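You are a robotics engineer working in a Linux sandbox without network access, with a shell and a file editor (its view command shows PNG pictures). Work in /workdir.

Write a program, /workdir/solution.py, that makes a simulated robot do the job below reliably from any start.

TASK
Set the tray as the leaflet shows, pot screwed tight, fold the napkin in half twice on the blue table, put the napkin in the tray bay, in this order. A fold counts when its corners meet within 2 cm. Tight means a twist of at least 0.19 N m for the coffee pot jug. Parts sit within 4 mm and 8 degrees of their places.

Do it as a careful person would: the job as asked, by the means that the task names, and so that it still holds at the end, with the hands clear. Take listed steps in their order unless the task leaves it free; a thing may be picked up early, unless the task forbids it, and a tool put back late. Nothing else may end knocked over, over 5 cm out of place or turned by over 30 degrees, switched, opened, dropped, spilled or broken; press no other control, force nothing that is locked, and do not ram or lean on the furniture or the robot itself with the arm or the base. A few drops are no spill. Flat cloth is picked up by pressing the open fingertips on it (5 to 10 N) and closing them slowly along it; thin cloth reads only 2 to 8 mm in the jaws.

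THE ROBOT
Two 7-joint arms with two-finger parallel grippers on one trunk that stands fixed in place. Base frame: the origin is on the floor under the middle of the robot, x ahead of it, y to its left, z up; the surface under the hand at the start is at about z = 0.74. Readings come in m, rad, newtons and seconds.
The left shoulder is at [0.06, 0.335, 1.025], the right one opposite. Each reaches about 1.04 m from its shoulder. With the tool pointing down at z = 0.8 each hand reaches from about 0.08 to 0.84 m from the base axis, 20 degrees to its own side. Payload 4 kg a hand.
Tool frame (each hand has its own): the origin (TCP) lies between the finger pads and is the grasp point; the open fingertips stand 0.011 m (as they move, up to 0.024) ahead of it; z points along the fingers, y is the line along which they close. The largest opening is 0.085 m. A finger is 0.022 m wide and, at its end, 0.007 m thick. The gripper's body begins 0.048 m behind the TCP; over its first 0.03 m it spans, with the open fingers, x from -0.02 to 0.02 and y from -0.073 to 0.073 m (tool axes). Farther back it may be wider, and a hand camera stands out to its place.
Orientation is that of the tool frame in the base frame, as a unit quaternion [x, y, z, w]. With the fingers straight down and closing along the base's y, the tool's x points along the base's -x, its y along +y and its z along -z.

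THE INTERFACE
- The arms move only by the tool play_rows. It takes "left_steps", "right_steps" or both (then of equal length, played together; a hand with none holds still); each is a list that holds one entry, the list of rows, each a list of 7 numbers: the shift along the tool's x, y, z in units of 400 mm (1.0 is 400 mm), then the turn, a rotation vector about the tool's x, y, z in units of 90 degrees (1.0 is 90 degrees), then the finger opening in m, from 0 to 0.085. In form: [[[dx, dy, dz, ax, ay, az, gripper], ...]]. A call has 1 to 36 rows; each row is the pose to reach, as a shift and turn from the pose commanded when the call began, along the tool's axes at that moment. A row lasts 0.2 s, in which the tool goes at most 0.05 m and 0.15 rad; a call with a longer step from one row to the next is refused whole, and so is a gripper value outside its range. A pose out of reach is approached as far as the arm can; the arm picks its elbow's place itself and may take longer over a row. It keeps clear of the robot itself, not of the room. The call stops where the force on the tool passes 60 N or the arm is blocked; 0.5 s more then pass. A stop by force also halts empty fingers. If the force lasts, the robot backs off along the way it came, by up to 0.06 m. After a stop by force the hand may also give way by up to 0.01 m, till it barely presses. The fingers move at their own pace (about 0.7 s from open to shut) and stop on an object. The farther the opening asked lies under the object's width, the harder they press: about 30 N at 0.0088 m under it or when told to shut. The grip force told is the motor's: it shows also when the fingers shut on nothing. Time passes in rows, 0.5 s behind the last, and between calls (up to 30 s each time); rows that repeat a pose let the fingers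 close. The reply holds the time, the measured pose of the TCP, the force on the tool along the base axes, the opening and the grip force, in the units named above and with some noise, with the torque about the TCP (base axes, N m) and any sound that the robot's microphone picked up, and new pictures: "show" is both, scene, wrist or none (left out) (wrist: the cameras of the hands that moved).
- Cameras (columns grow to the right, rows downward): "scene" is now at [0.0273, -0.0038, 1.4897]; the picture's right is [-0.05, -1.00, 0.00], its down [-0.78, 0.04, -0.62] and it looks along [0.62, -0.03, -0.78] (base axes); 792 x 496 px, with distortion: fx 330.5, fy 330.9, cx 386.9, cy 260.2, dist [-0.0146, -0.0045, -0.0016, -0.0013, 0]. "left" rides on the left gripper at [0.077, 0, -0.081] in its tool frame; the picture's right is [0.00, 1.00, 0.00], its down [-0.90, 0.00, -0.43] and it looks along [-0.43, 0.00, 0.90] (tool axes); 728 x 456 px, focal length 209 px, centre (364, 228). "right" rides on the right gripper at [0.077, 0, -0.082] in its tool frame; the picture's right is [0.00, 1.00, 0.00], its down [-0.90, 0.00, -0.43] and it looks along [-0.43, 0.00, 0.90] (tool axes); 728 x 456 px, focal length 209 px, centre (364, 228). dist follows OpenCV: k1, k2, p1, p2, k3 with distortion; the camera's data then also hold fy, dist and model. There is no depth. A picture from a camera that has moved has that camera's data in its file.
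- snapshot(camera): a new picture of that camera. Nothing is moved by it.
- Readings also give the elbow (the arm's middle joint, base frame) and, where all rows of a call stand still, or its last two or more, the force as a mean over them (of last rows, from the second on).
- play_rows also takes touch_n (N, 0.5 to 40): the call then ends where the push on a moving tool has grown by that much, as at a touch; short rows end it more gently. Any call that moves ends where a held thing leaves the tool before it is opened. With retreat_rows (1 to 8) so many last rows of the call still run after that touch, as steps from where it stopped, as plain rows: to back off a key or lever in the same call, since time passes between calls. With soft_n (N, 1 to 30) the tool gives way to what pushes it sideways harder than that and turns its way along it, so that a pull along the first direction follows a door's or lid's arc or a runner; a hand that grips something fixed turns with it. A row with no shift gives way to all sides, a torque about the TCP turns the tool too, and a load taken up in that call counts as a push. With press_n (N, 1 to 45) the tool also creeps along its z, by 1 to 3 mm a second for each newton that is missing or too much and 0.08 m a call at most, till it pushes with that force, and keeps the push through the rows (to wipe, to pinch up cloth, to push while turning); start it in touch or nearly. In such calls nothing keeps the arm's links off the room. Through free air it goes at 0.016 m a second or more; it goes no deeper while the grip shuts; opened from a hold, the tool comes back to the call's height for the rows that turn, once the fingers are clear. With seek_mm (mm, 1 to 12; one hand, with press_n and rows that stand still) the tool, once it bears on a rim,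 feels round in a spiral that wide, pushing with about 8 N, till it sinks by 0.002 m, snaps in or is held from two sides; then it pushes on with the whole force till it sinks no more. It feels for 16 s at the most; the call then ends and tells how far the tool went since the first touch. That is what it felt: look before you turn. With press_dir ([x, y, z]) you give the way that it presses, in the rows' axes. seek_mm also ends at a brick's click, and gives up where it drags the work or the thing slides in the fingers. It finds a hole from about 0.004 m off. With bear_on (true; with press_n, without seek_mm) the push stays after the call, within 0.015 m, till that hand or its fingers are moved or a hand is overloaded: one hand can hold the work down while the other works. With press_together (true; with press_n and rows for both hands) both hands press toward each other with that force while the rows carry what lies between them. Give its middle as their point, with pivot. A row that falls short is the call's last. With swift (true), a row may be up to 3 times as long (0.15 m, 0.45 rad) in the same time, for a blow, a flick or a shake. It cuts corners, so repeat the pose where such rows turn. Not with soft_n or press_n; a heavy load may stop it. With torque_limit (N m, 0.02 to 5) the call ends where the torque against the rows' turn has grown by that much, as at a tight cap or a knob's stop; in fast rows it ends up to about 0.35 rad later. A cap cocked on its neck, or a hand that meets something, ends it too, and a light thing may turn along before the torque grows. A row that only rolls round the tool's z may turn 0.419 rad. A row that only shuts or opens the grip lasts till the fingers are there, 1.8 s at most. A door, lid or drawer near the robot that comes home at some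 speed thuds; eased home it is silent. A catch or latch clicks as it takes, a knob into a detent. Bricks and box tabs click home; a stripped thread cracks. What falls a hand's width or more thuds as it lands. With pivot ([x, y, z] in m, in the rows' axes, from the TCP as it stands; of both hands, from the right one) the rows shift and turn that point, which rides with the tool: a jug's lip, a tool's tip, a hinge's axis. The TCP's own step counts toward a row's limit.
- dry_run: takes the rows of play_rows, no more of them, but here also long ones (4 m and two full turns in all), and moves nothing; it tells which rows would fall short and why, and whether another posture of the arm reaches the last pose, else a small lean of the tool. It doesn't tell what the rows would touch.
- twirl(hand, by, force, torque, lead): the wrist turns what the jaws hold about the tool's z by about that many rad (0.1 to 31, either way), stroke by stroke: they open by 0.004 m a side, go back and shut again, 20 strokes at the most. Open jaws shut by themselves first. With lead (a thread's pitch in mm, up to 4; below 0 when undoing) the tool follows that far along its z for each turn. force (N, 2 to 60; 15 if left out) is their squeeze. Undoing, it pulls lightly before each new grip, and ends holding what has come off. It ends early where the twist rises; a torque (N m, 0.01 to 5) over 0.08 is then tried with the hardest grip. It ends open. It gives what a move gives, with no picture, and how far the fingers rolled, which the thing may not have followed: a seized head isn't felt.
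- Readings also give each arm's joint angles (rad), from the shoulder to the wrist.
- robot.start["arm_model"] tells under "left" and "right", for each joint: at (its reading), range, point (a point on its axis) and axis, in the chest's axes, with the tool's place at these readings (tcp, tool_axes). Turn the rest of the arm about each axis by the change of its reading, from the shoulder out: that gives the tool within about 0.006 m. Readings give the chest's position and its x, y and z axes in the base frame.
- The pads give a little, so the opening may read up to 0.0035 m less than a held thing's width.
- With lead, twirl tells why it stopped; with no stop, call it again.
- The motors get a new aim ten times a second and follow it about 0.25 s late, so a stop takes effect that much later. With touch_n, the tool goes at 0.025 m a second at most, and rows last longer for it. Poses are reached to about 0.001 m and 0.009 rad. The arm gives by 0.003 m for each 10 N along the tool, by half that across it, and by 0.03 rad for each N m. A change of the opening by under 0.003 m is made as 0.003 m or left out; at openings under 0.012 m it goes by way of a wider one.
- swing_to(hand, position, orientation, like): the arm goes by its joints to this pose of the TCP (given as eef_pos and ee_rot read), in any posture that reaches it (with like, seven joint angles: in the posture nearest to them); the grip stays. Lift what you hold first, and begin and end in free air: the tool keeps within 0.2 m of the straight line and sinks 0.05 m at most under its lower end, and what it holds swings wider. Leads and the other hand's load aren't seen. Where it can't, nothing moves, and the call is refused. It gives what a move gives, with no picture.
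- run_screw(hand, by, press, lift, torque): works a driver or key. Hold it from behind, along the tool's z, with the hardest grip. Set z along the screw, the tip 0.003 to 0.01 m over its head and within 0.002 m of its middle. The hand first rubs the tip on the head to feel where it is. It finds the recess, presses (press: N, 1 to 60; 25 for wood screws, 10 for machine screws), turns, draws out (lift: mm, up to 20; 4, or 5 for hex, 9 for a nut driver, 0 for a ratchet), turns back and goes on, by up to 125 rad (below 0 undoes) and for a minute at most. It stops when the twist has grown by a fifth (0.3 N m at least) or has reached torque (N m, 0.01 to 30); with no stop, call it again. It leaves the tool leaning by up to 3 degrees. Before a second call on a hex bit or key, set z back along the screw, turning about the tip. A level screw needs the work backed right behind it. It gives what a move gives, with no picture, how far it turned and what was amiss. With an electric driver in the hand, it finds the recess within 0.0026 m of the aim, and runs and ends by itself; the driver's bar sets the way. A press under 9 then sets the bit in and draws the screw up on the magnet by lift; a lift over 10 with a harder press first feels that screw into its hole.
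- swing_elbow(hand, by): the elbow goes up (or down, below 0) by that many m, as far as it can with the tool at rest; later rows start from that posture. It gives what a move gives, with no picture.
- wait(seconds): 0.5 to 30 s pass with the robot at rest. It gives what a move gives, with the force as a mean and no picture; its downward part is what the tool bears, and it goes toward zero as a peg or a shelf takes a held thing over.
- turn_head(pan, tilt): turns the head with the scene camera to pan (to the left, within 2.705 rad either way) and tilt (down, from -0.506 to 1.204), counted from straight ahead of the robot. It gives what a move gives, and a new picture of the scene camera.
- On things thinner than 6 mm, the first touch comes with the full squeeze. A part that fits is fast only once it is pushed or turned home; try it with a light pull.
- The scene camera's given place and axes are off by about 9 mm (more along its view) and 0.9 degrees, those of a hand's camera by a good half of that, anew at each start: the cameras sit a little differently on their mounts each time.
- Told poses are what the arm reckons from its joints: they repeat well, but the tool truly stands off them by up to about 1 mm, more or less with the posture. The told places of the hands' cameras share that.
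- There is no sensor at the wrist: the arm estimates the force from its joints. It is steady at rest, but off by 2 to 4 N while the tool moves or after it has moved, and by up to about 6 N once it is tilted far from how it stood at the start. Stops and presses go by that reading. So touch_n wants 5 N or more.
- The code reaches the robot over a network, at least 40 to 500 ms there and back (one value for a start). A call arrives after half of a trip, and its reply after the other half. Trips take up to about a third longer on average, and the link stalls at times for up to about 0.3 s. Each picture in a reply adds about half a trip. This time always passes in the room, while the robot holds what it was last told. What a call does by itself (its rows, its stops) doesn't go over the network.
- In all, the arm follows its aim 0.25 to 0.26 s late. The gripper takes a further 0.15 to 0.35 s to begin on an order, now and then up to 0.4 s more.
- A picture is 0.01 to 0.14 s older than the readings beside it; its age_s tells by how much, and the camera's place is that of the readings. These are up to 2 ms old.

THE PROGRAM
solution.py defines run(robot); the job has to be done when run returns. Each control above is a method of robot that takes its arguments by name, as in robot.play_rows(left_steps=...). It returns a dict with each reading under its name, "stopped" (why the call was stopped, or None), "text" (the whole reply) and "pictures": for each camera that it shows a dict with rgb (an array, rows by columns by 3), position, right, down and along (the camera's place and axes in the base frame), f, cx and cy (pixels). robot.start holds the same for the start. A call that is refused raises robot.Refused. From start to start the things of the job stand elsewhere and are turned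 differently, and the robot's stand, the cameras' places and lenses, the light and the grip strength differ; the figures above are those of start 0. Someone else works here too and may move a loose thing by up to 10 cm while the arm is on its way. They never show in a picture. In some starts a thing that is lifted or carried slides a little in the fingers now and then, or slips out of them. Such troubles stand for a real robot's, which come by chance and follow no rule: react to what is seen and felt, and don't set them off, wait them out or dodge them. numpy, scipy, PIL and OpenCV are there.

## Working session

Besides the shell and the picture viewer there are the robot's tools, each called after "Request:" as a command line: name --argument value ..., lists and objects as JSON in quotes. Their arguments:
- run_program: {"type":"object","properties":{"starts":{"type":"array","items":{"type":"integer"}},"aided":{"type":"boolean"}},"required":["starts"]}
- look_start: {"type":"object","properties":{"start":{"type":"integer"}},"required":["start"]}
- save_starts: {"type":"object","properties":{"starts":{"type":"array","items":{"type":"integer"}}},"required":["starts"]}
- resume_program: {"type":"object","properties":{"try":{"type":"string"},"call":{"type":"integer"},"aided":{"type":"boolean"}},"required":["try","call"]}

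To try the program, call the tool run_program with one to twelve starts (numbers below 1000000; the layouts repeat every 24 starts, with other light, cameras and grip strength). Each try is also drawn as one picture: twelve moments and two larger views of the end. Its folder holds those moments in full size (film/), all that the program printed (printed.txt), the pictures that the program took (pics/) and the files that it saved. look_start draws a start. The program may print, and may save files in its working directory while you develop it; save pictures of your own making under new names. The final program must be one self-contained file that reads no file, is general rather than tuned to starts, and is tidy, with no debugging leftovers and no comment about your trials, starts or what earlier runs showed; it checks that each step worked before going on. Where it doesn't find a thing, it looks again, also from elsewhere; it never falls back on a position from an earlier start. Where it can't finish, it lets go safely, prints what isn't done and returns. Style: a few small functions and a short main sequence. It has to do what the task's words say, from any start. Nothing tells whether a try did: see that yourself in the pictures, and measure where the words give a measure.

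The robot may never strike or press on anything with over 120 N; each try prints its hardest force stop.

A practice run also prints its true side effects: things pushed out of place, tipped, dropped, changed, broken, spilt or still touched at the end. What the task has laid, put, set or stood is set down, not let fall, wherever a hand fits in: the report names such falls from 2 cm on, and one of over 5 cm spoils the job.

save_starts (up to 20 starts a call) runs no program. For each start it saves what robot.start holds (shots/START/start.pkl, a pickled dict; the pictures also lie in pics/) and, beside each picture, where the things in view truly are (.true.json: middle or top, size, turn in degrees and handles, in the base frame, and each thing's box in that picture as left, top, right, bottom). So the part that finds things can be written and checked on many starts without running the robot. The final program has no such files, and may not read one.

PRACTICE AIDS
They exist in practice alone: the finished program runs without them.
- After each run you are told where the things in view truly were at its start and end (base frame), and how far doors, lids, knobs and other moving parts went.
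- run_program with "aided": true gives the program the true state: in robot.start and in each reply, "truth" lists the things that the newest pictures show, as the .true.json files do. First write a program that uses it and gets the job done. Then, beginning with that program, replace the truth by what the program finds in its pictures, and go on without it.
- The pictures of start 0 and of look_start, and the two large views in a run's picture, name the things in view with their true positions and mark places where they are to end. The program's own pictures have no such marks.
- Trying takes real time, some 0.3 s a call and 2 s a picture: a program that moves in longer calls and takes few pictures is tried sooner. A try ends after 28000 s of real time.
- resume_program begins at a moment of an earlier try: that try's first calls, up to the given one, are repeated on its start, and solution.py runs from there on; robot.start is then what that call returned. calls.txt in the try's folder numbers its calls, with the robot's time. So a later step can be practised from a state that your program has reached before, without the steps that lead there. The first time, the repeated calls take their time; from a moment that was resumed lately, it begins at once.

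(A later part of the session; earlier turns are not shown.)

```bash
cd /workdir; cat /tmp/bash_jobs.1000/8d2d71ba2543/rc; cat v/f3a.txt v/f3b.txt
```

```text
60.1 boiler 103 OK REJ 0.25 2/-1 
60.3 gasket 0 OK acc 0.88 1/2 
60.5 jug 0 OK acc 0.59 0/1 h0
60.7 pot lid 0 OK acc 0.74 2/1 
60.9 sugar bowl 0 OK acc 0.73 1/1 
60.11 bowl lid 0 OK acc 0.75 2/0 
60.13 cup 74 OK acc 0.60 1/0 
61.0 boiler 0 OK acc 0.50 2/1 
61.2 funnel 62 OK acc 0.34 3/3 
61.4 jug 21 OK acc 0.68 0/2 h-0
61.6 sugar bowl 0 OK acc 0.71 1/3 
61.8 cup 93 OK acc 0.58 2/4 
61.10 cup 33 OK acc 0.66 1/1 
62.1 funnel 62 OK acc 0.34 2/0 
62.3 jug 22 OK acc 0.66 0/0 h2
62.5 sugar bowl 0 OK acc 0.63 1/4 
62.7 cup 51 OK acc 0.55 1/0 
62.9 cup 180 BAD acc 0.62 6/-3 
63.3 gasket 26 OK acc 0.58 1/1 
63.5 pot lid 0 OK acc 0.78 2/0 
63.7 sugar bowl 0 OK acc 0.63 3/6 
63.9 bowl lid 0 OK acc 0.75 1/0 
63.11 cup 0 OK acc 0.82 1/1 
63.13 cup 74 OK acc 0.55 1/1 
64.5 jug 75 OK acc 0.47 1/2 h-92
64.7 pot lid 21 OK acc 0.69 1/0 
64.9 bowl lid 130 OK acc 0.52 1/2 
64.11 cup 73 OK acc 0.57 1/-0 
65.3 gasket 0 OK acc 0.74 1/9 
65.5 jug 12 OK acc 0.62 1/-0 h1
65.9 sugar bowl 76 BAD acc 0.33 232/40 
60.0 boiler 0 OK acc 0.51 1/1 
60.2 funnel 62 BAD REJ 0.28 24/-12 
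60.6 jug 90 OK acc 0.48 0/3 h-78
60.8 pot lid 41 OK acc 0.57 1/0 
60.12 bowl lid 40 OK acc 0.56 1/1 
60.14 cup 74 OK acc 0.59 1/-0 
61.3 gasket 52 OK acc 0.64 1/-6 
61.5 pot lid 22 OK acc 0.73 1/-2 
61.7 sugar bowl 76 BAD acc 0.30 203/69 
61.9 cup 0 OK acc 0.79 1/1 
62.0 boiler 23 OK acc 0.49 1/-0 
62.2 gasket 33 OK acc 0.63 1/0 
62.4 pot lid 39 OK acc 0.56 1/-0 
62.6 sugar bowl 76 BAD acc 0.43 6/31 
62.8 cup 0 OK acc 0.87 1/1 
63.0 boiler 0 OK acc 0.50 1/1 
63.2 funnel 62 OK acc 0.45 2/-1 
63.4 jug 36 OK acc 0.61 2/3 h-134
63.8 sugar bowl 168 BAD acc 0.54 97/-41 
63.10 bowl lid 107 BAD REJ 0.25 41/10 
63.12 cup 74 OK acc 0.55 2/-1 
64.0 boiler 0 OK acc 0.51 2/1 
64.2 gasket 0 OK acc 0.78 1/2 
64.4 jug 0 OK acc 0.53 1/0 h-0
64.6 pot lid 0 OK acc 0.80 1/0 
64.8 sugar bowl 45 OK acc 0.56 1/-1 
64.10 cup 74 OK acc 0.59 2/-1 
65.0 boiler 0 OK acc 0.56 1/1 
65.2 funnel 62 OK acc 0.39 3/0 
65.4 gasket 18 OK acc 0.78 2/-7 
65.6 pot lid 0 OK acc 0.80 1/0 
65.8 sugar bowl 0 OK acc 0.74 2/6 cat: /tmp/bash_jobs.1000/8d2d71ba2543/rc: No such file or directory
```

```bash
cd /workdir; wc -l src/*; cat build.sh; cat src/a_base.py src/b_kinds.py src/c_plan.py
```

```text
  159 src/a_base.py
   54 src/b_kinds.py
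   91 src/c_plan.py
  285 src/d_view.py
  190 src/e_table.py
  171 src/f_tray.py
  243 src/g_napkin.py
   24 src/h_main.py
   77 src/x_aided.py
   54 src/x_log.py
   10 src/y_cloth.py
   32 src/y_drop.py
    5 src/y_full.py
   10 src/y_quick.py
    5 src/y_tray.py
 1410 total
#!/bin/bash
cd /workdir; cat src/{a_base,b_kinds,c_plan,d_view,e_table,f_tray,g_napkin,h_main,x_log,$1}.py > solution.py; python -c "import solution"
"""Sets the coffee tray, folds the napkin twice and lays it in the tray's bay.

Lengths are in metres and angles in radians, in the robot's base frame.
"""
import copy
import functools
import warnings
from collections import namedtuple

import cv2
import numpy as np
from scipy import ndimage, signal
from scipy.optimize import least_squares
from scipy.spatial import distance
from scipy.spatial.transform import Rotation

warnings.filterwarnings("ignore", "All-NaN")

X, Y, UP = np.eye(3)
TABLE = 0.74
OPEN = 0.085
POSTURE = [-0.3, 0.8, -1.0, 1.5, 0.8, 1.0, -0.7]


class Failed(Exception):
    """A step could not be done."""


# ---------------------------------------------------------------- geometry

def norm(v):
    return np.linalg.norm(v, axis=-1)


def unit(v):
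    return v / norm(v)[..., None]


def level(p, z=0.0):
    """The point above or below p at the height z."""
    return np.array([p[0], p[1], z])


def toward(angle):
    """The level unit vector (or vectors) with this bearing."""
    return np.stack([np.cos(angle), np.sin(angle), 0.0 * angle], -1)


def bearing(v):
    return np.arctan2(v[1], v[0])


def wrap(angle, period=2 * np.pi):
    return (angle + period / 2) % period - period / 2


def turn(vector):
    return Rotation.from_rotvec(vector).as_matrix()


def turn_between(a, b):
    return Rotation.from_matrix(b @ a.T).as_rotvec()


def tilt_of(axis):
    """The turn vector that takes the vertical to this axis."""
    return np.cross(UP, axis) / np.sinc(np.arccos(min(axis[2], 1)) / np.pi)


def frame(camera, lean):
    """Tool axes: fingers down with the camera toward `camera`, then tipped toward `lean` by its length."""
    x = unit(level(camera))
    return turn(np.cross(lean, UP)) @ np.column_stack([x, np.cross(x, UP), -UP])


def facing(heading, lean):
    """Tool axes with the camera on top and the fingers tipped toward the heading."""
    return frame(toward(heading), lean * toward(heading))


def tip_reach(opening):
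    """How far the fingertips stand ahead of the TCP."""
    return np.sqrt(0.057 ** 2 - max(opening / 2 - 0.0063, 0) ** 2) - 0.033


# ---------------------------------------------------------------- arms

class Arm:
    """One arm with its latest readings: p and R are the tool's place and axes, load is the part in its fingers."""

    def __init__(self, robot, name):
        self.robot, self.name = robot, name
        self.side = 1 if name == "left" else -1
        self.shoulder = np.array([0.06, 0.335 * self.side, 1.025])
        self.shift, self.twist = np.zeros((2, 3))
        self.grip, self.load = OPEN, None
        self.read(robot.start)

    def read(self, reply):
        p, R = np.array(reply[self.name + "_eef_pos"]), Rotation.from_quat(reply[self.name + "_ee_rot"]).as_matrix()
        if self.load:
            self.load.follow(self.p, p, R @ self.R.T)
        self.p, self.R, self.width = p, R, reply[self.name + "_gripper_width"]
        self.force, self.torque = np.array([reply[self.name + "_wrist_force"], reply[self.name + "_torque"]])
        self.holds, self.joints = reply[self.name + "_grip_force"] > 2, reply[self.name + "_joint angles"]

    @property
    def tip(self):
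        return self.p + self.R[:, 2] * tip_reach(self.width)

    def row(self, p, R, grip):
        shift, spin = self.R.T @ (p - self.p), self.R.T @ turn_between(self.R, R)
        return [*(shift / 0.4).tolist(), *(spin / (np.pi / 2)).tolist(), float(grip)]

    def reaches(self, p, R):
        wrist = p - 0.31 * R[:, 2]
        return 0.29 < norm(wrist - self.shoulder) < 0.722 and wrist[0] > 0.27

    def go(self, p=None, R=None, grip=None, **options):
        pose = (self.p if p is None else p, self.R if R is None else R, self.grip if grip is None else grip)
        return move({self: [pose]}, **options)

    def swing(self, p, R, like):
        """Goes by the joints to a pose in free air, in the posture nearest to `like`."""
        for _ in range(4):
            try:
                return self.read(self.robot.swing_to(hand=self.name, position=p.tolist(), like=like,
                                                     orientation=Rotation.from_matrix(R).as_quat().tolist()))
            except self.robot.Refused:
                self.go(self.p + 0.02 * UP, turn(0.3 * self.side * UP) @ self.R)
        raise Failed(f"the {self.name} arm finds no way to its next pose")

    def unwind(self):
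        """Rises and swings back to its usual posture, with the elbow out."""
        self.go(level(self.p, max(self.p[2], 1.0)))
        self.swing(np.array([0.5, 0.3 * self.side, 1.02]), facing(0, 0.2), POSTURE)


def move(paths, step=0.04, swivel=0.13, **options):
    """Plays a list of (place, axes, opening) for each arm, together. True unless it was stopped."""
    arms, poses = list(paths), [[(arm.p, arm.R, arm.grip) for arm in paths]]
    for goals in zip(*paths.values()):
        legs = [(p, q - p, R, turn_between(R, S), grip) for (p, R, _), (q, S, grip) in zip(poses[-1], goals)]
        count = 1 + int(max(max(norm(shift) / step, norm(spin) / swivel) for _, shift, _, spin, _ in legs))
        for share in np.arange(1, count + 1) / count:
            poses.append([(p + shift * share, turn(spin * share) @ R, grip) for p, shift, R, spin, grip in legs])
    for first in range(1, len(poses), 36):
        batch = poses[first:first + 36]
        rows = {arm.name + "_steps": [[arm.row(*pose[i]) for pose in batch]] for i, arm in enumerate(arms)}
        reply = arms[0].robot.play_rows(**rows, **options)
        for arm, pose in zip(arms, batch[-1]):
            arm.read(reply)
            arm.grip = pose[2]
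        short = max(norm(arm.p - pose[0]) for arm, pose in zip(arms, batch[-1])) > 0.008
        if reply["stopped"] or (short and "press_n" not in options):
            return False
    return True


# ---------------------------------------------------------------- the things

# A part's size; the width, the height of the pads' lowest corner, the squeeze and the least lean of its grip; the
# heights it may stand at; its side and the circles that show from above (radius, height in mm) and how far they show
# in grey; a circle on it and that circle's tint (brightness, redness and blueness, as logs against the table's).
Kind = namedtuple("Kind", "name radius height width low squeeze lean stands side circles grey patch tint")
KINDS = [
    Kind("boiler", 0.036, 0.064, 0.054, 0.0435, 0.010, 0.3, [0.74], [(35, 0), (35.5, 22), (27, 42), (27, 55), (23.5, 64)],
         [(20.8, 64), (23.5, 64), (27, 56), (35, 12), (19.8, 4)], 1.0, (8, 64), (-0.7, 0.24, -0.24)),
    Kind("funnel", 0.023, 0.049, 0.046, 0.039, 0.005, 0.2, [0.7545, 0.74], [(3.2, 0), (3.2, 19), (18.7, 27), (18.7, 47.5)],
         [(16.6, 49), (23, 49)], 1.0, (8, 49), (-0.5, 0.41, -0.26)),
    Kind("gasket", 0.023, 0.006, 0.046, 0.001, 0.005, 0.2, [0.759, 0.74], [(22.8, 0), (22.8, 6)],
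         [(22.8, 6), (22.8, 2), (16.8, 6)], 1.0, (8, 6), (0.41, 0.19, -0.17)),
    Kind("jug", 0.037, 0.070, 0.073, 0.055, 0.010, 0.2, [0.74], [(27, 0), (27, 21), (36.5, 70)],
         [(35, 70), (33.6, 70), (36, 70), (27, 21), (4.5, 58)], 0.4, (28, 70), (-1.15, 1.37, -0.31)),
    Kind("pot lid", 0.036, 0.034, 0.016, 0.019, 0.010, 0.2, [0.74], [(32, 0), (36, 8), (7, 17), (8.5, 33)],
         [(36, 8), (9, 31.5), (7, 34.5)], 1.0, (28, 10), (-0.03, 0.23, -0.2)),
    Kind("sugar bowl", 0.025, 0.036, 0.050, 0.012, 0.006, 0.3, [0.74], [(17, 0), (24, 13), (25, 24), (23, 36)],
         [(19.5, 36), (23, 36), (19.5, 27), (24.5, 26)], 0.0, (8, 30), (0.47, 0.2, -0.18)),
    Kind("bowl lid", 0.023, 0.030, 0.016, 0.017, 0.008, 0.3, [0.74], [(18, 0), (23, 8), (7, 15), (8, 29)],
         [(23, 8.5), (8.5, 27), (5, 30)], 0.4, (19, 10), (-0.14, -0.13, 0.22)),
    Kind("cup", 0.025, 0.044, 0.049, 0.028, 0.006, 0.3, [0.74], [(16, 0), (21.5, 15), (23.3, 33), (24.2, 40), (24.8, 44)],
         [(24.8, 44), (21, 44), (13.5, 4)], 1.0, (8, 44), (-0.18, 0.25, -0.24)),
]
STAND = Kind("funnel stand", 0.018, 0.039, 0, 0, 0, 0, [0.74], [], [(16.1, 39), (10.2, 39)], 1.0, (13, 39), (0.32, 0.23, -0.28))

# The tray's rings (x, y from its middle, inner and outer radius, in mm): the pot's, the bowl's and the cups'.
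RINGS = np.array([(52.5, 138, 37, 42), (66, 63, 22.7, 26.4), (-61.5, 148, 19.7, 24), (-61.5, 68, 19.7, 24)])
TRAY_FLOOR, TRAY_TINT = 0.7455, (-0.17, 0.59, -0.47)
HEADINGS = np.radians(np.arange(-180, 180, 10))
# Where the left and the right hand first look from: place, heading and lean.
SURVEY = np.array([
    [(0.45, 0.45, 1.00, 0.3, 0.25), (0.45, -0.55, 1.00, -0.3, 0.1)],
    [(0.45, 0.35, 1.00, -0.9, 0.1), (0.43, -0.33, 1.00, 0.2, 0.1)],
    [(0.50, 0.45, 0.97, 0.8, 0.2), (0.45, -0.10, 1.00, 0.0, 0.15)],
    [(0.62, 0.42, 0.98, 0.0, 0.5), (0.62, -0.05, 0.98, 0.9, 0.45)],
    [(0.62, 0.25, 0.98, -0.7, 0.45), (0.64, -0.28, 0.95, 0.0, 0.5)],
    [(0.42, 0.55, 1.00, 0.3, 0.1), (0.58, -0.40, 0.97, -0.8, 0.2)],
])


class Part:
    """A part: the middle of its foot, its tilt as a turn vector and, for the jug, the bearing of its handle."""

    def __init__(self, kind, foot):
        self.kind, self.foot, self.tilt, self.handle = kind, foot, np.zeros(3), None

    def follow(self, before, after, spin):
        """Moves along with a hand that has gone from one place to another and turned."""
        self.foot, self.tilt = after + spin @ (self.foot - before), tilt_of(spin @ turn(self.tilt) @ UP)
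        if self.handle is not None:
            self.handle = bearing(spin @ toward(self.handle))


# ---------------------------------------------------------------- planning

def hand_boxes(opening):
    """Boxes (least and most x, y, z in the tool frame) that fill one half of the gripper, its camera and the wrist."""
    pad, tip = opening * 500, tip_reach(opening) * 1000
    return np.array([(-11, 11, pad, pad + 7, tip - 6, tip), (-11, 11, pad, pad + 13, tip - 37, tip - 6),
                     (-17, 17, pad, pad + 32, -48, tip - 37), (-20, 20, 0, pad / 3 + 61, -78, -48),
                     (-55, 92, 0, 25, -110, -78), (-38, 38, 0, 60, -110, -78),
                     (-45, 85, 0, 45, -180, -150)]).reshape(-1, 3, 2) / 1000


@functools.lru_cache
def hand_points(opening):
    """Points that fill the gripper, its camera and the wrist, in the tool frame."""
    grids = [np.meshgrid(*(np.linspace(a, b, 2 + int((b - a) / 0.016)) for a, b in box)) for box in hand_boxes(opening)]
    half = np.concatenate([np.reshape(grid, (3, -1)).T for grid in grids])
    return np.concatenate([half, half * [1, -1, 1]])


def clearance(points, posts):
    """The least gap between points and upright posts (x, y, radius, top), up to 0.012."""
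    across = distance.cdist(points[:, :2], posts[:, :2]) - posts[:, 2]
    return np.maximum(across, points[:, None, 2] - posts[:, 3]).min(initial=0.012)


def grip_pose(kind, foot, heading, lean, tilt=(0, 0, 0)):
    """The tool's pose when it holds a part whose foot is at `foot`; heading and lean count as if that stood upright."""
    R = turn(tilt) @ facing(heading, lean)
    height = kind.low + 0.008 * np.cos(lean) + 0.011 * np.sin(lean)
    return foot + turn(tilt) @ (height * UP) - R[:, 2] * (tip_reach(kind.width) - 0.008), R


def rate_grip(arm, p, R, opening, posts):
    """How good a grip is: in reach also when raised, clear of other things, level and not far from straight ahead."""
    points, aside = p + hand_points(min(OPEN, opening)) @ R.T, abs(wrap(bearing(R[:, 0]) - bearing(p - arm.shoulder)))
    if not (arm.reaches(p, R) and arm.reaches(p + 0.05 * UP, R)) or points[:, 2].min() < TABLE:
        return -1.0
    return clearance(points, posts) - 0.002 * aside - 0.02 * (abs(bearing(R[:, 0])) > 1.93) - 0.1 * abs(R[2, 1])


def clear_of_handle(heading, handle):
    """Whether jaws that close across the heading miss the jug's handle and spout."""
    return handle is None or abs(wrap(handle - heading, np.pi)) < 0.9


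def plan_grips(arm, part, goal, posts):
    """The lean, and the headings for picking up and for setting down, that leave the most room."""
    plans, kind = [], part.kind
    for lean in np.arange(max(kind.lean, norm(part.tilt) - 0.6), 1.35, 0.1):
        pick = max((rate_grip(arm, *grip_pose(kind, part.foot, h, lean, part.tilt), kind.width + 0.02, posts), h)
                   for h in HEADINGS if clear_of_handle(h, part.handle))
        put = max((rate_grip(arm, *grip_pose(kind, goal, h, lean), kind.width + 0.012, posts), h) for h in HEADINGS)
        plans.append((pick[0] + put[0] + min(pick[0], put[0]) - 0.015 * lean, lean, pick[1], put[1]))
    if not plans or max(plans)[0] < -0.5:
        raise Failed(f"the {kind.name} lies so that it cannot be gripped")
    return max(plans)[1:]


def lowest_clear(points, posts, gap):
    """How far points must be raised to pass the table and the posts by `gap`."""
    posts = posts[norm(posts[:, :2] - points[:, :2].mean(0)) < 0.25]
    over = distance.cdist(points[:, :2], posts[:, :2]) < posts[:, 2] + 0.011
    return (np.where(over, posts[:, 3], TABLE).max(1, initial=TABLE) - points[:, 2]).max() + gap


def travel(arm, p, R, grip, posts):
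    """Takes the hand to a pose, clear of the posts. A load goes low and slowly, and stays above what is under it."""
    body, gap, step = hand_points(max(arm.width, grip)), 0.035, 0.04
    if arm.load:
        rim = arm.load.kind.radius * toward(np.arange(12) * np.pi / 6)
        rims = arm.load.foot + np.r_[rim, rim + arm.load.kind.height * UP] @ turn(-arm.load.tilt)
        body, gap, step = np.r_[body, (rims - arm.p) @ arm.R], 0.012, 0.025
    spin, across = turn_between(arm.R, R), toward(bearing(p - arm.p) + np.pi / 2)
    shares = np.linspace(0, 1, 3 + int(max(norm(p - arm.p) / (0.7 * step), norm(spin) / 0.12)))
    axes, ways = [turn(spin * share) @ arm.R for share in shares], []
    for bow in (0, 0.05, -0.05, 0.1, -0.1, 0.16, -0.16):
        for wave in (0, 0.04, -0.04):
            aside = bow * np.sin(np.pi * shares) + wave * np.sin(2 * np.pi * shares)
            track = arm.p + np.outer(shares, p - arm.p) + np.outer(aside, across)
            track[:, 0] = np.maximum(track[:, 0], min(arm.p[0], p[0], 0.55))
            need = np.array([lowest_clear(level(q) + body @ S.T, posts, gap) for q, S in zip(track, axes)])
            keep = [0, -1] if arm.load else slice(None)
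            need[keep] = np.maximum(need[keep], track[keep, 2])
            need = ndimage.maximum_filter1d(need, 3)
            track[:, 2] = (need - 1.5 * norm(track[:, None, :2] - track[:, :2])).max(1)
            cost = track[:, 2].mean() + 0.2 * norm(np.diff(track, axis=0)).sum()
            ways.append((cost + sum(not arm.reaches(q, S) for q, S in zip(track, axes)), track))
    poses = [(q, S, grip) for q, S in zip(min(ways, key=lambda way: way[0])[1], axes)]
    return move({arm: poses if arm.load else poses + [(p, R, grip)]}, step=step)
```

```bash
cd /workdir; cat src/d_view.py
```

```text
# ---------------------------------------------------------------- pictures

def lattice(middle, reach, step):
    """Evenly spaced points that lie within `reach` of the middle along each axis."""
    counts = np.floor(np.divide(reach, step) + 1e-6)
    axes = np.meshgrid(*(np.arange(-count, count + 1) for count in counts), indexing="ij")
    return middle + np.stack(axes, -1) * step


def sample(image, pixels):
    """The image's values at pixels of any layout."""
    flat = np.float32(pixels).reshape(-1, 2)
    rows = np.resize(flat, (len(flat) // 1024 + 1, 1024, 2))
    values = cv2.remap(image, rows, None, cv2.INTER_LINEAR).reshape(-1, *image.shape[2:])
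    return np.float32(values[:len(flat)].reshape(*pixels.shape[:-1], *image.shape[2:]))


def edges_of(rgb, grey):
    """Edges as complex numbers with twice their direction and a size near 1 along their crests."""
    logs = cv2.GaussianBlur(np.log(rgb + np.float32(25)), (0, 0), 0.9)
    shade, edges, strength = (1 - grey) * logs.mean(2), 0, 0
    for layer in cv2.split(logs):
        slope = cv2.Sobel(layer - shade, -1, 1, 0, scale=0.125) + 1j * cv2.Sobel(layer - shade, -1, 0, 1, scale=0.125)
        edges, strength = edges + slope ** 2, strength + abs(slope) ** 2
    return edges / (cv2.dilate(strength, np.ones((5, 5))) + (0.006 * (1 + grey)) ** 2)


class View:
    """A picture from a hand's camera, doubled in size."""

    def __init__(self, arm):
        picture = arm.robot.snapshot(camera=arm.name)["pictures"][arm.name]
        self.arm, self.p, self.R, self.width = arm, arm.p, arm.R, arm.width
        self.lens = np.array([[picture["f"], 0, picture["cx"] - 0.5],
                              [0, picture["f"], picture["cy"] - 0.5], [0, 0, 0.5]]) + np.outer([0.25, 0.25, 0], UP)
        self.told_eye = np.array(picture["position"])
        self.told_axes = Rotation.from_matrix(np.column_stack([picture[k] for k in ("right", "down", "along")]))
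        self.rgb = cv2.resize(picture["rgb"], None, fx=2, fy=2, interpolation=cv2.INTER_CUBIC)[:760]
        logs = np.log(self.rgb[:520:4, ::4].reshape(-1, 3) + 10.0)
        blueness = np.where(logs[:, 2] > 4.2, logs[:, 2] - logs[:, 0], -1)
        self.table, self.known_edges = np.median(logs[blueness >= np.quantile(blueness, 0.8)], 0), {}
        self.mask_fingers()

    def mask_fingers(self):
        self.clear = np.ones(self.rgb.shape[:2], np.uint8)
        for box in hand_boxes(self.width)[:4]:
            for half in (1, -1):
                corners = np.reshape(np.meshgrid(*box), (3, -1)).T * [1, half, 1]
                cv2.fillConvexPoly(self.clear, cv2.convexHull(np.int32(self.pixels(self.p + corners @ self.R.T))), 0)
        self.clear = cv2.erode(self.clear, np.ones((9, 9)), borderValue=0)

    def camera(self):
        """The camera's place and its matrix from directions to pixels, set right by what is known of its mount."""
        twist = turn(self.R @ self.arm.twist)
        eye = self.p + twist @ (self.told_eye - self.p + self.R @ self.arm.shift)
        return eye, self.lens @ (twist @ self.told_axes.as_matrix()).T

    def pixels(self, points):
        eye, matrix = self.camera()
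        seen = (points - eye) @ matrix.T
        return seen[..., :2] / np.maximum(seen[..., 2:], 0.003)

    def edges(self, grey):
        """The picture's edges, packed into two layers of bytes."""
        if grey not in self.known_edges:
            self.known_edges[grey] = np.uint8(128.5 + 127 * edges_of(self.rgb, grey)[..., None].view(np.float32))
        return self.known_edges[grey]

    def tints(self, points):
        """Brightness, redness and blueness at the points, as logs against the table's; NaN where hidden."""
        pixels = self.pixels(points)
        tints = (np.log(sample(self.rgb, pixels) + 10) - self.table) @ [[1 / 3, 1, 0], [1 / 3, -1, -1], [1 / 3, 0, 1]]
        return np.where(sample(self.clear, pixels)[..., None] > 0, np.float32(tints), np.nan)

    def rays(self, pixels):
        return unit(np.c_[pixels, np.ones(len(pixels))] @ np.linalg.inv(self.camera()[1]).T)


def rate(views, strokes, grey=1.0):
    """How well sets of short strokes (set, stroke, end, xyz) lie on edges in the views, from 0 to 1."""
    total, seen = 0.0, 0.15 * strokes.shape[1]
    for view in views:
        pixels = view.pixels(strokes)
        way, clear = (pixels[:, :, 1] - pixels[:, :, 0]) @ [1, -1j], sample(view.clear, pixels[:, :, 0])
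        edges = (sample(view.edges(grey), pixels[:, :, 0]) - 128) @ [1, 1j] / 127
        total -= (clear * (edges * way ** 2).real / (abs(way) ** 2 + 1e-12)).sum(1)
        seen += clear.sum(1)
    return total / seen


def climb(merit, guesses, spread):
    """The best-rated point near the best of the guesses, and its rating."""
    dice = np.random.default_rng(0)
    marks = np.concatenate([merit(guesses[first:first + 200]) for first in range(0, len(guesses), 200)])
    for scale in 0.72 ** np.arange(7):
        best = np.argsort(-marks)[:10]
        tries = guesses[best].repeat(15, 0) + dice.normal(size=(15 * len(best), len(spread))) * spread * scale
        guesses, marks = np.r_[guesses[best], tries], np.r_[marks[best], merit(tries)]
    return guesses[marks.argmax()], marks.max()


def strokes_along(corners, count):
    """Short strokes along the lines from corner to corner."""
    starts, ends = np.array(corners[:-1])[:, None, None], np.array(corners[1:])[:, None, None]
    shares = (np.arange(count)[:, None, None] + [[0.5], [0.52]]) / count
    return np.concatenate(starts + shares * (ends - starts))


def fit_pads(views, reach):
    """Shifts the camera on its mount till the finger pads lie where the pictures show them."""
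    view = copy.copy(views[0])
    view.clear = np.ones_like(view.clear)
    view.known_edges = {1: sum(np.float32(other.edges(1)) for other in views) / len(views)}
    pad = np.r_[strokes_along([(10.7, 44, -26), (10.7, 49.8, -26)], 8),
                strokes_along([(10.7, 49.8, -24), (10.7, 49.8, 8.3), (10.7, 43.1, 8.3), (-11.3, 43.1, 8.3),
                               (-11.3, 43.1, -24)], 12)] / 1000
    pads = view.p + np.r_[pad, pad * [1, -1, 1]] @ view.R.T
    shift, _ = climb(lambda shifts: rate([view], pads - (shifts @ view.R.T)[:, None, None]),
                     lattice(0, [reach] * 3, [0.001, 0.001, 0.002]).reshape(-1, 3), [0.001] * 3)
    view.arm.shift = view.arm.shift + shift
    for view in views:
        view.mask_fingers()


def shared_spots(views):
    """For each pair of views, the pixels of spots on the table that both show."""
    sift, spots, pairs = cv2.SIFT_create(2000, contrastThreshold=0.008), [], []
    cells = lattice(level(np.mean([view.p for view in views], 0), TABLE) + 0.12 * X, (0.39, 0.45, 0), 0.0015)[:, :, 0]
    for view in views:
        pixels = view.pixels(cells)
        clear = cv2.erode(np.uint8(sample(view.clear, pixels)), np.ones((9, 9)))
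        keys, looks = sift.detectAndCompute(np.uint8(sample(view.rgb, pixels).mean(2)), clear)
        places = cv2.KeyPoint_convert(keys) - 0.25
        found = view.pixels(cells[0, 0] + 0.0015 * places @ [Y, X])
        for other, other_places, other_found, other_looks in spots:
            near = np.uint8(distance.cdist(places, other_places) < 24)
            alike = [two[0] for two in cv2.BFMatcher().knnMatch(looks, other_looks, k=2, mask=near)
                     if len(two) == 2 and two[0].distance < 0.7 * two[1].distance]
            pairs.append((view, found[[m.queryIdx for m in alike]], other, other_found[[m.trainIdx for m in alike]]))
        spots.append((view, places, found, looks))
    return pairs


def calibrate(views):
    """Finds how the camera sits on its mount: the pads tell its shift, rays that must cross tell its twist."""
    def misses(twist):
        arm.twist, errors = twist, []
        for view, pixels, other, other_pixels in pairs:
            base, ray = unit(other.camera()[0] - view.camera()[0]), other.rays(other_pixels)
            normal = np.cross(base, view.rays(pixels))
            errors.append((normal * ray).sum(1) / np.hypot(norm(normal), norm(np.cross(base, ray))))
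        return np.concatenate(errors)

    arm = views[0].arm
    fit_pads(views, 0.02)
    pairs = shared_spots(views)
    for scale in (0.01, 0.003):
        arm.twist = least_squares(misses, arm.twist, loss="cauchy", f_scale=scale, x_scale=0.01).x
        fit_pads(views, 0.004)


# ---------------------------------------------------------------- finding parts

def circle_strokes(circles, count=32):
    angles = np.arange(count)[:, None] * 2 * np.pi / count + [0, 0.02]
    return np.concatenate([radius * toward(angles + i) + z * UP for i, (radius, z) in enumerate(circles)]) / 1000


def circle_votes(views, radius, cells, grey):
    """For each of the level cells, how well a circle around it shows in the views."""
    edges, seen, cell = 0.0, 1.0, norm(cells[0, 1] - cells[0, 0])
    for view in views:
        pixels = view.pixels(cells)
        clear = sample(view.clear, pixels)
        edges, seen = edges + clear * edges_of(sample(view.rgb, pixels), grey), seen + clear
    spokes = lattice(0, [radius + 2 * cell] * 2, cell) @ [1j, 1]
    ring = np.exp(-((abs(spokes) - radius) / cell) ** 2 - 2j * np.angle(spokes))
    return signal.fftconvolve(edges / seen, ring / abs(ring).sum(), "same").real


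def tint_at(views, points):
    """The usual tint of these points in the views that show them."""
    tints = np.median([view.tints(points) for view in views], 1)
    return np.nan_to_num(np.nanmedian(tints, 0))


def sightings(views, kind, middle, reach, stands):
    """The most likely places of such a part within reach of the middle, each with its rating."""
    (radius, height), strokes, found = kind.circles[0], circle_strokes(kind.circles), []
    for z in stands:
        cells = lattice(level(middle, z + height / 1000), (*reach, 0), 0.0015)[:, :, 0]
        votes = circle_votes(views, radius / 1000, cells, kind.grey)
        votes[votes < ndimage.maximum_filter(votes, 15)] = 0
        for cell in cells.reshape(-1, 3)[np.argsort(-votes, None)[:10]]:
            feet = lattice(level(cell, z), (0.002, 0.002, 0), 0.001).reshape(-1, 3)
            marks = rate(views, feet[:, None, None] + strokes, kind.grey)
            foot = feet[marks.argmax()]
            off_tint = tint_at(views, foot + circle_strokes([kind.patch])[:, 0]) - kind.tint
            found.append((marks.max() - 0.6 * norm(off_tint * [0.3, 1, 1]) / (1 + abs(kind.tint[1])), foot))
    return found


def fit(views, strokes, origin, axes, reach, grey=1.0, doubt=0.0):
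    """Shifts and turns strokes from the origin till they lie best on edges: their place, turn vector and rating.

    The strokes and the reach (three shifts, three turns) count in the given axes.
    """
    def merit(poses):
        points = origin + (poses[:, None, :3] + strokes.reshape(-1, 3) @ turn(-poses[:, 3:])) @ axes.T
        return rate(views, points.reshape(len(poses), -1, 2, 3), grey) - doubt * abs(poses) @ [2, 2, 1, 0.2, 0.2, 0.15]

    steps = np.repeat([0.001, 0.02], 3)
    pose, mark = climb(merit, lattice(0, reach, steps).reshape(-1, 6), 0.8 * np.minimum(steps, reach))
    return origin + axes @ pose[:3], axes @ pose[3:], mark


def heart(kind):
    """The way from an upright part's foot to the middle of its bulk."""
    radii, heights = np.transpose(kind.side) / 1000
    return np.average(heights, weights=radii ** 2) * UP


def outmost(kind, axes, ways):
    """The points, from its heart, at which a part with these axes reaches farthest along these ways."""
    radii, heights = np.transpose(kind.side) / 1000 - [[0], [heart(kind)[2]]]
    along = (ways * axes).sum(-1, keepdims=True)
    across = ways - along * axes + 1e-9
    rim = (norm(across)[..., None] * radii + along * heights).argmax(-1)[..., None]
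    return heights[rim] * axes + radii[rim] * unit(across)


def standing_out(view, points):
    """How unlike both the table and the tray these points look, from 0 to 1; NaN where hidden."""
    tints = view.tints(points)[..., None, :] - [(0, 0, 0), TRAY_TINT]
    return np.clip((norm(tints * [0.2, 1, 1]) / [0.12, 0.2]).min(-1) - 0.7, 0, 1)


def rate_poses(view, kind, hearts, axes, weight):
    """How well a part's rims and sides lie on edges in these poses, plus `weight` times how its outline stands out."""
    sight = unit(hearts - view.camera()[0])
    side, from_above = unit(np.cross(axes, sight)), np.clip(-(sight * axes).sum(1), 0, 1)
    frames = np.stack([np.cross(side, axes), side, axes], 1)[:, None]
    rings, wall = circle_strokes(kind.side, 16), strokes_along([(0, *corner) for corner in kind.side], 4) / 1000
    top, flank = (rate([view], hearts[:, None, None] + (strokes - heart(kind)) @ frames, kind.grey) for strokes in (
        circle_strokes(kind.circles, 16), np.r_[rings[rings[:, 0, 0] < 0], wall, wall * [1, -1, 1]]))
    ways = toward(np.arange(12) * np.pi / 6)[:, :2] @ np.stack([side, np.cross(sight, side)], 1)
    outline = hearts[:, None] + outmost(kind, axes[:, None], ways)
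    steps = standing_out(view, outline[:, :, None] + ways[:, :, None] * np.c_[[-0.006, -0.002, 0.002, 0.006]])
    contrast = np.nan_to_num(steps @ [0.5, 0.5, -0.5, -0.5], nan=0.2).mean(1)
    return from_above * top + (1 - from_above) * flank + weight * contrast


def resting_poses(views, kind, spot, reach, floors):
    """Poses (heart, tilt) in which a part may rest around the spot at about the floors' heights, the likeliest first."""
    dice, count = np.random.default_rng(len(views)), int(3e6 * reach)
    tilts = (1.3 if kind.name == "gasket" else 2.4) * dice.random((count, 1)) * toward(2 * np.pi * dice.random(count))
    axes, hearts = Rotation.from_rotvec(tilts).apply(UP), spot + dice.uniform(-reach, reach, (count, 3))
    hearts[:, 2] = dice.choice(floors, count) + dice.uniform(0, 0.005, count) - outmost(kind, axes, -UP)[:, 2]
    likely = np.flatnonzero(np.nan_to_num([standing_out(view, hearts) for view in views], nan=0.5).mean(0) > 0.4)
    marks = np.concatenate([np.mean([rate_poses(view, kind, hearts[some], axes[some], 1) for view in views], 0)
                            for some in np.array_split(likely, len(likely) // 1000 + 1)])
    return np.c_[hearts, tilts][likely[np.argsort(0.15 / reach * norm((hearts[likely] - spot)[:, :2]) - marks)]]


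def fit_pose(views, kind, pose):
    """Shifts and tips a part from a pose (heart, tilt) till it suits the views best: that pose and its rating."""
    def merit(poses):
        hearts, axes = poses[:, :3], turn(poses[:, 3:])[..., 2]
        sunk = np.maximum(TABLE - (hearts + outmost(kind, axes, -UP))[:, 2], 0)
        return np.mean([rate_poses(view, kind, hearts, axes, 0.4) for view in views], 0) - 30 * sunk

    for spread in (0.004, 0.002):
        pose, mark = climb(merit, pose[None], spread * np.array([1, 1, 0.7, 45, 45, 0]))
    return pose, mark


def alike(tints, tint, within):
    return norm((tints - tint) * [0.25, 1, 1]) < within


def largest_patch(mask):
    labels = ndimage.label(mask)[0]
    return labels == 1 + np.argmax(np.bincount(labels.ravel(), minlength=2)[1:])
```

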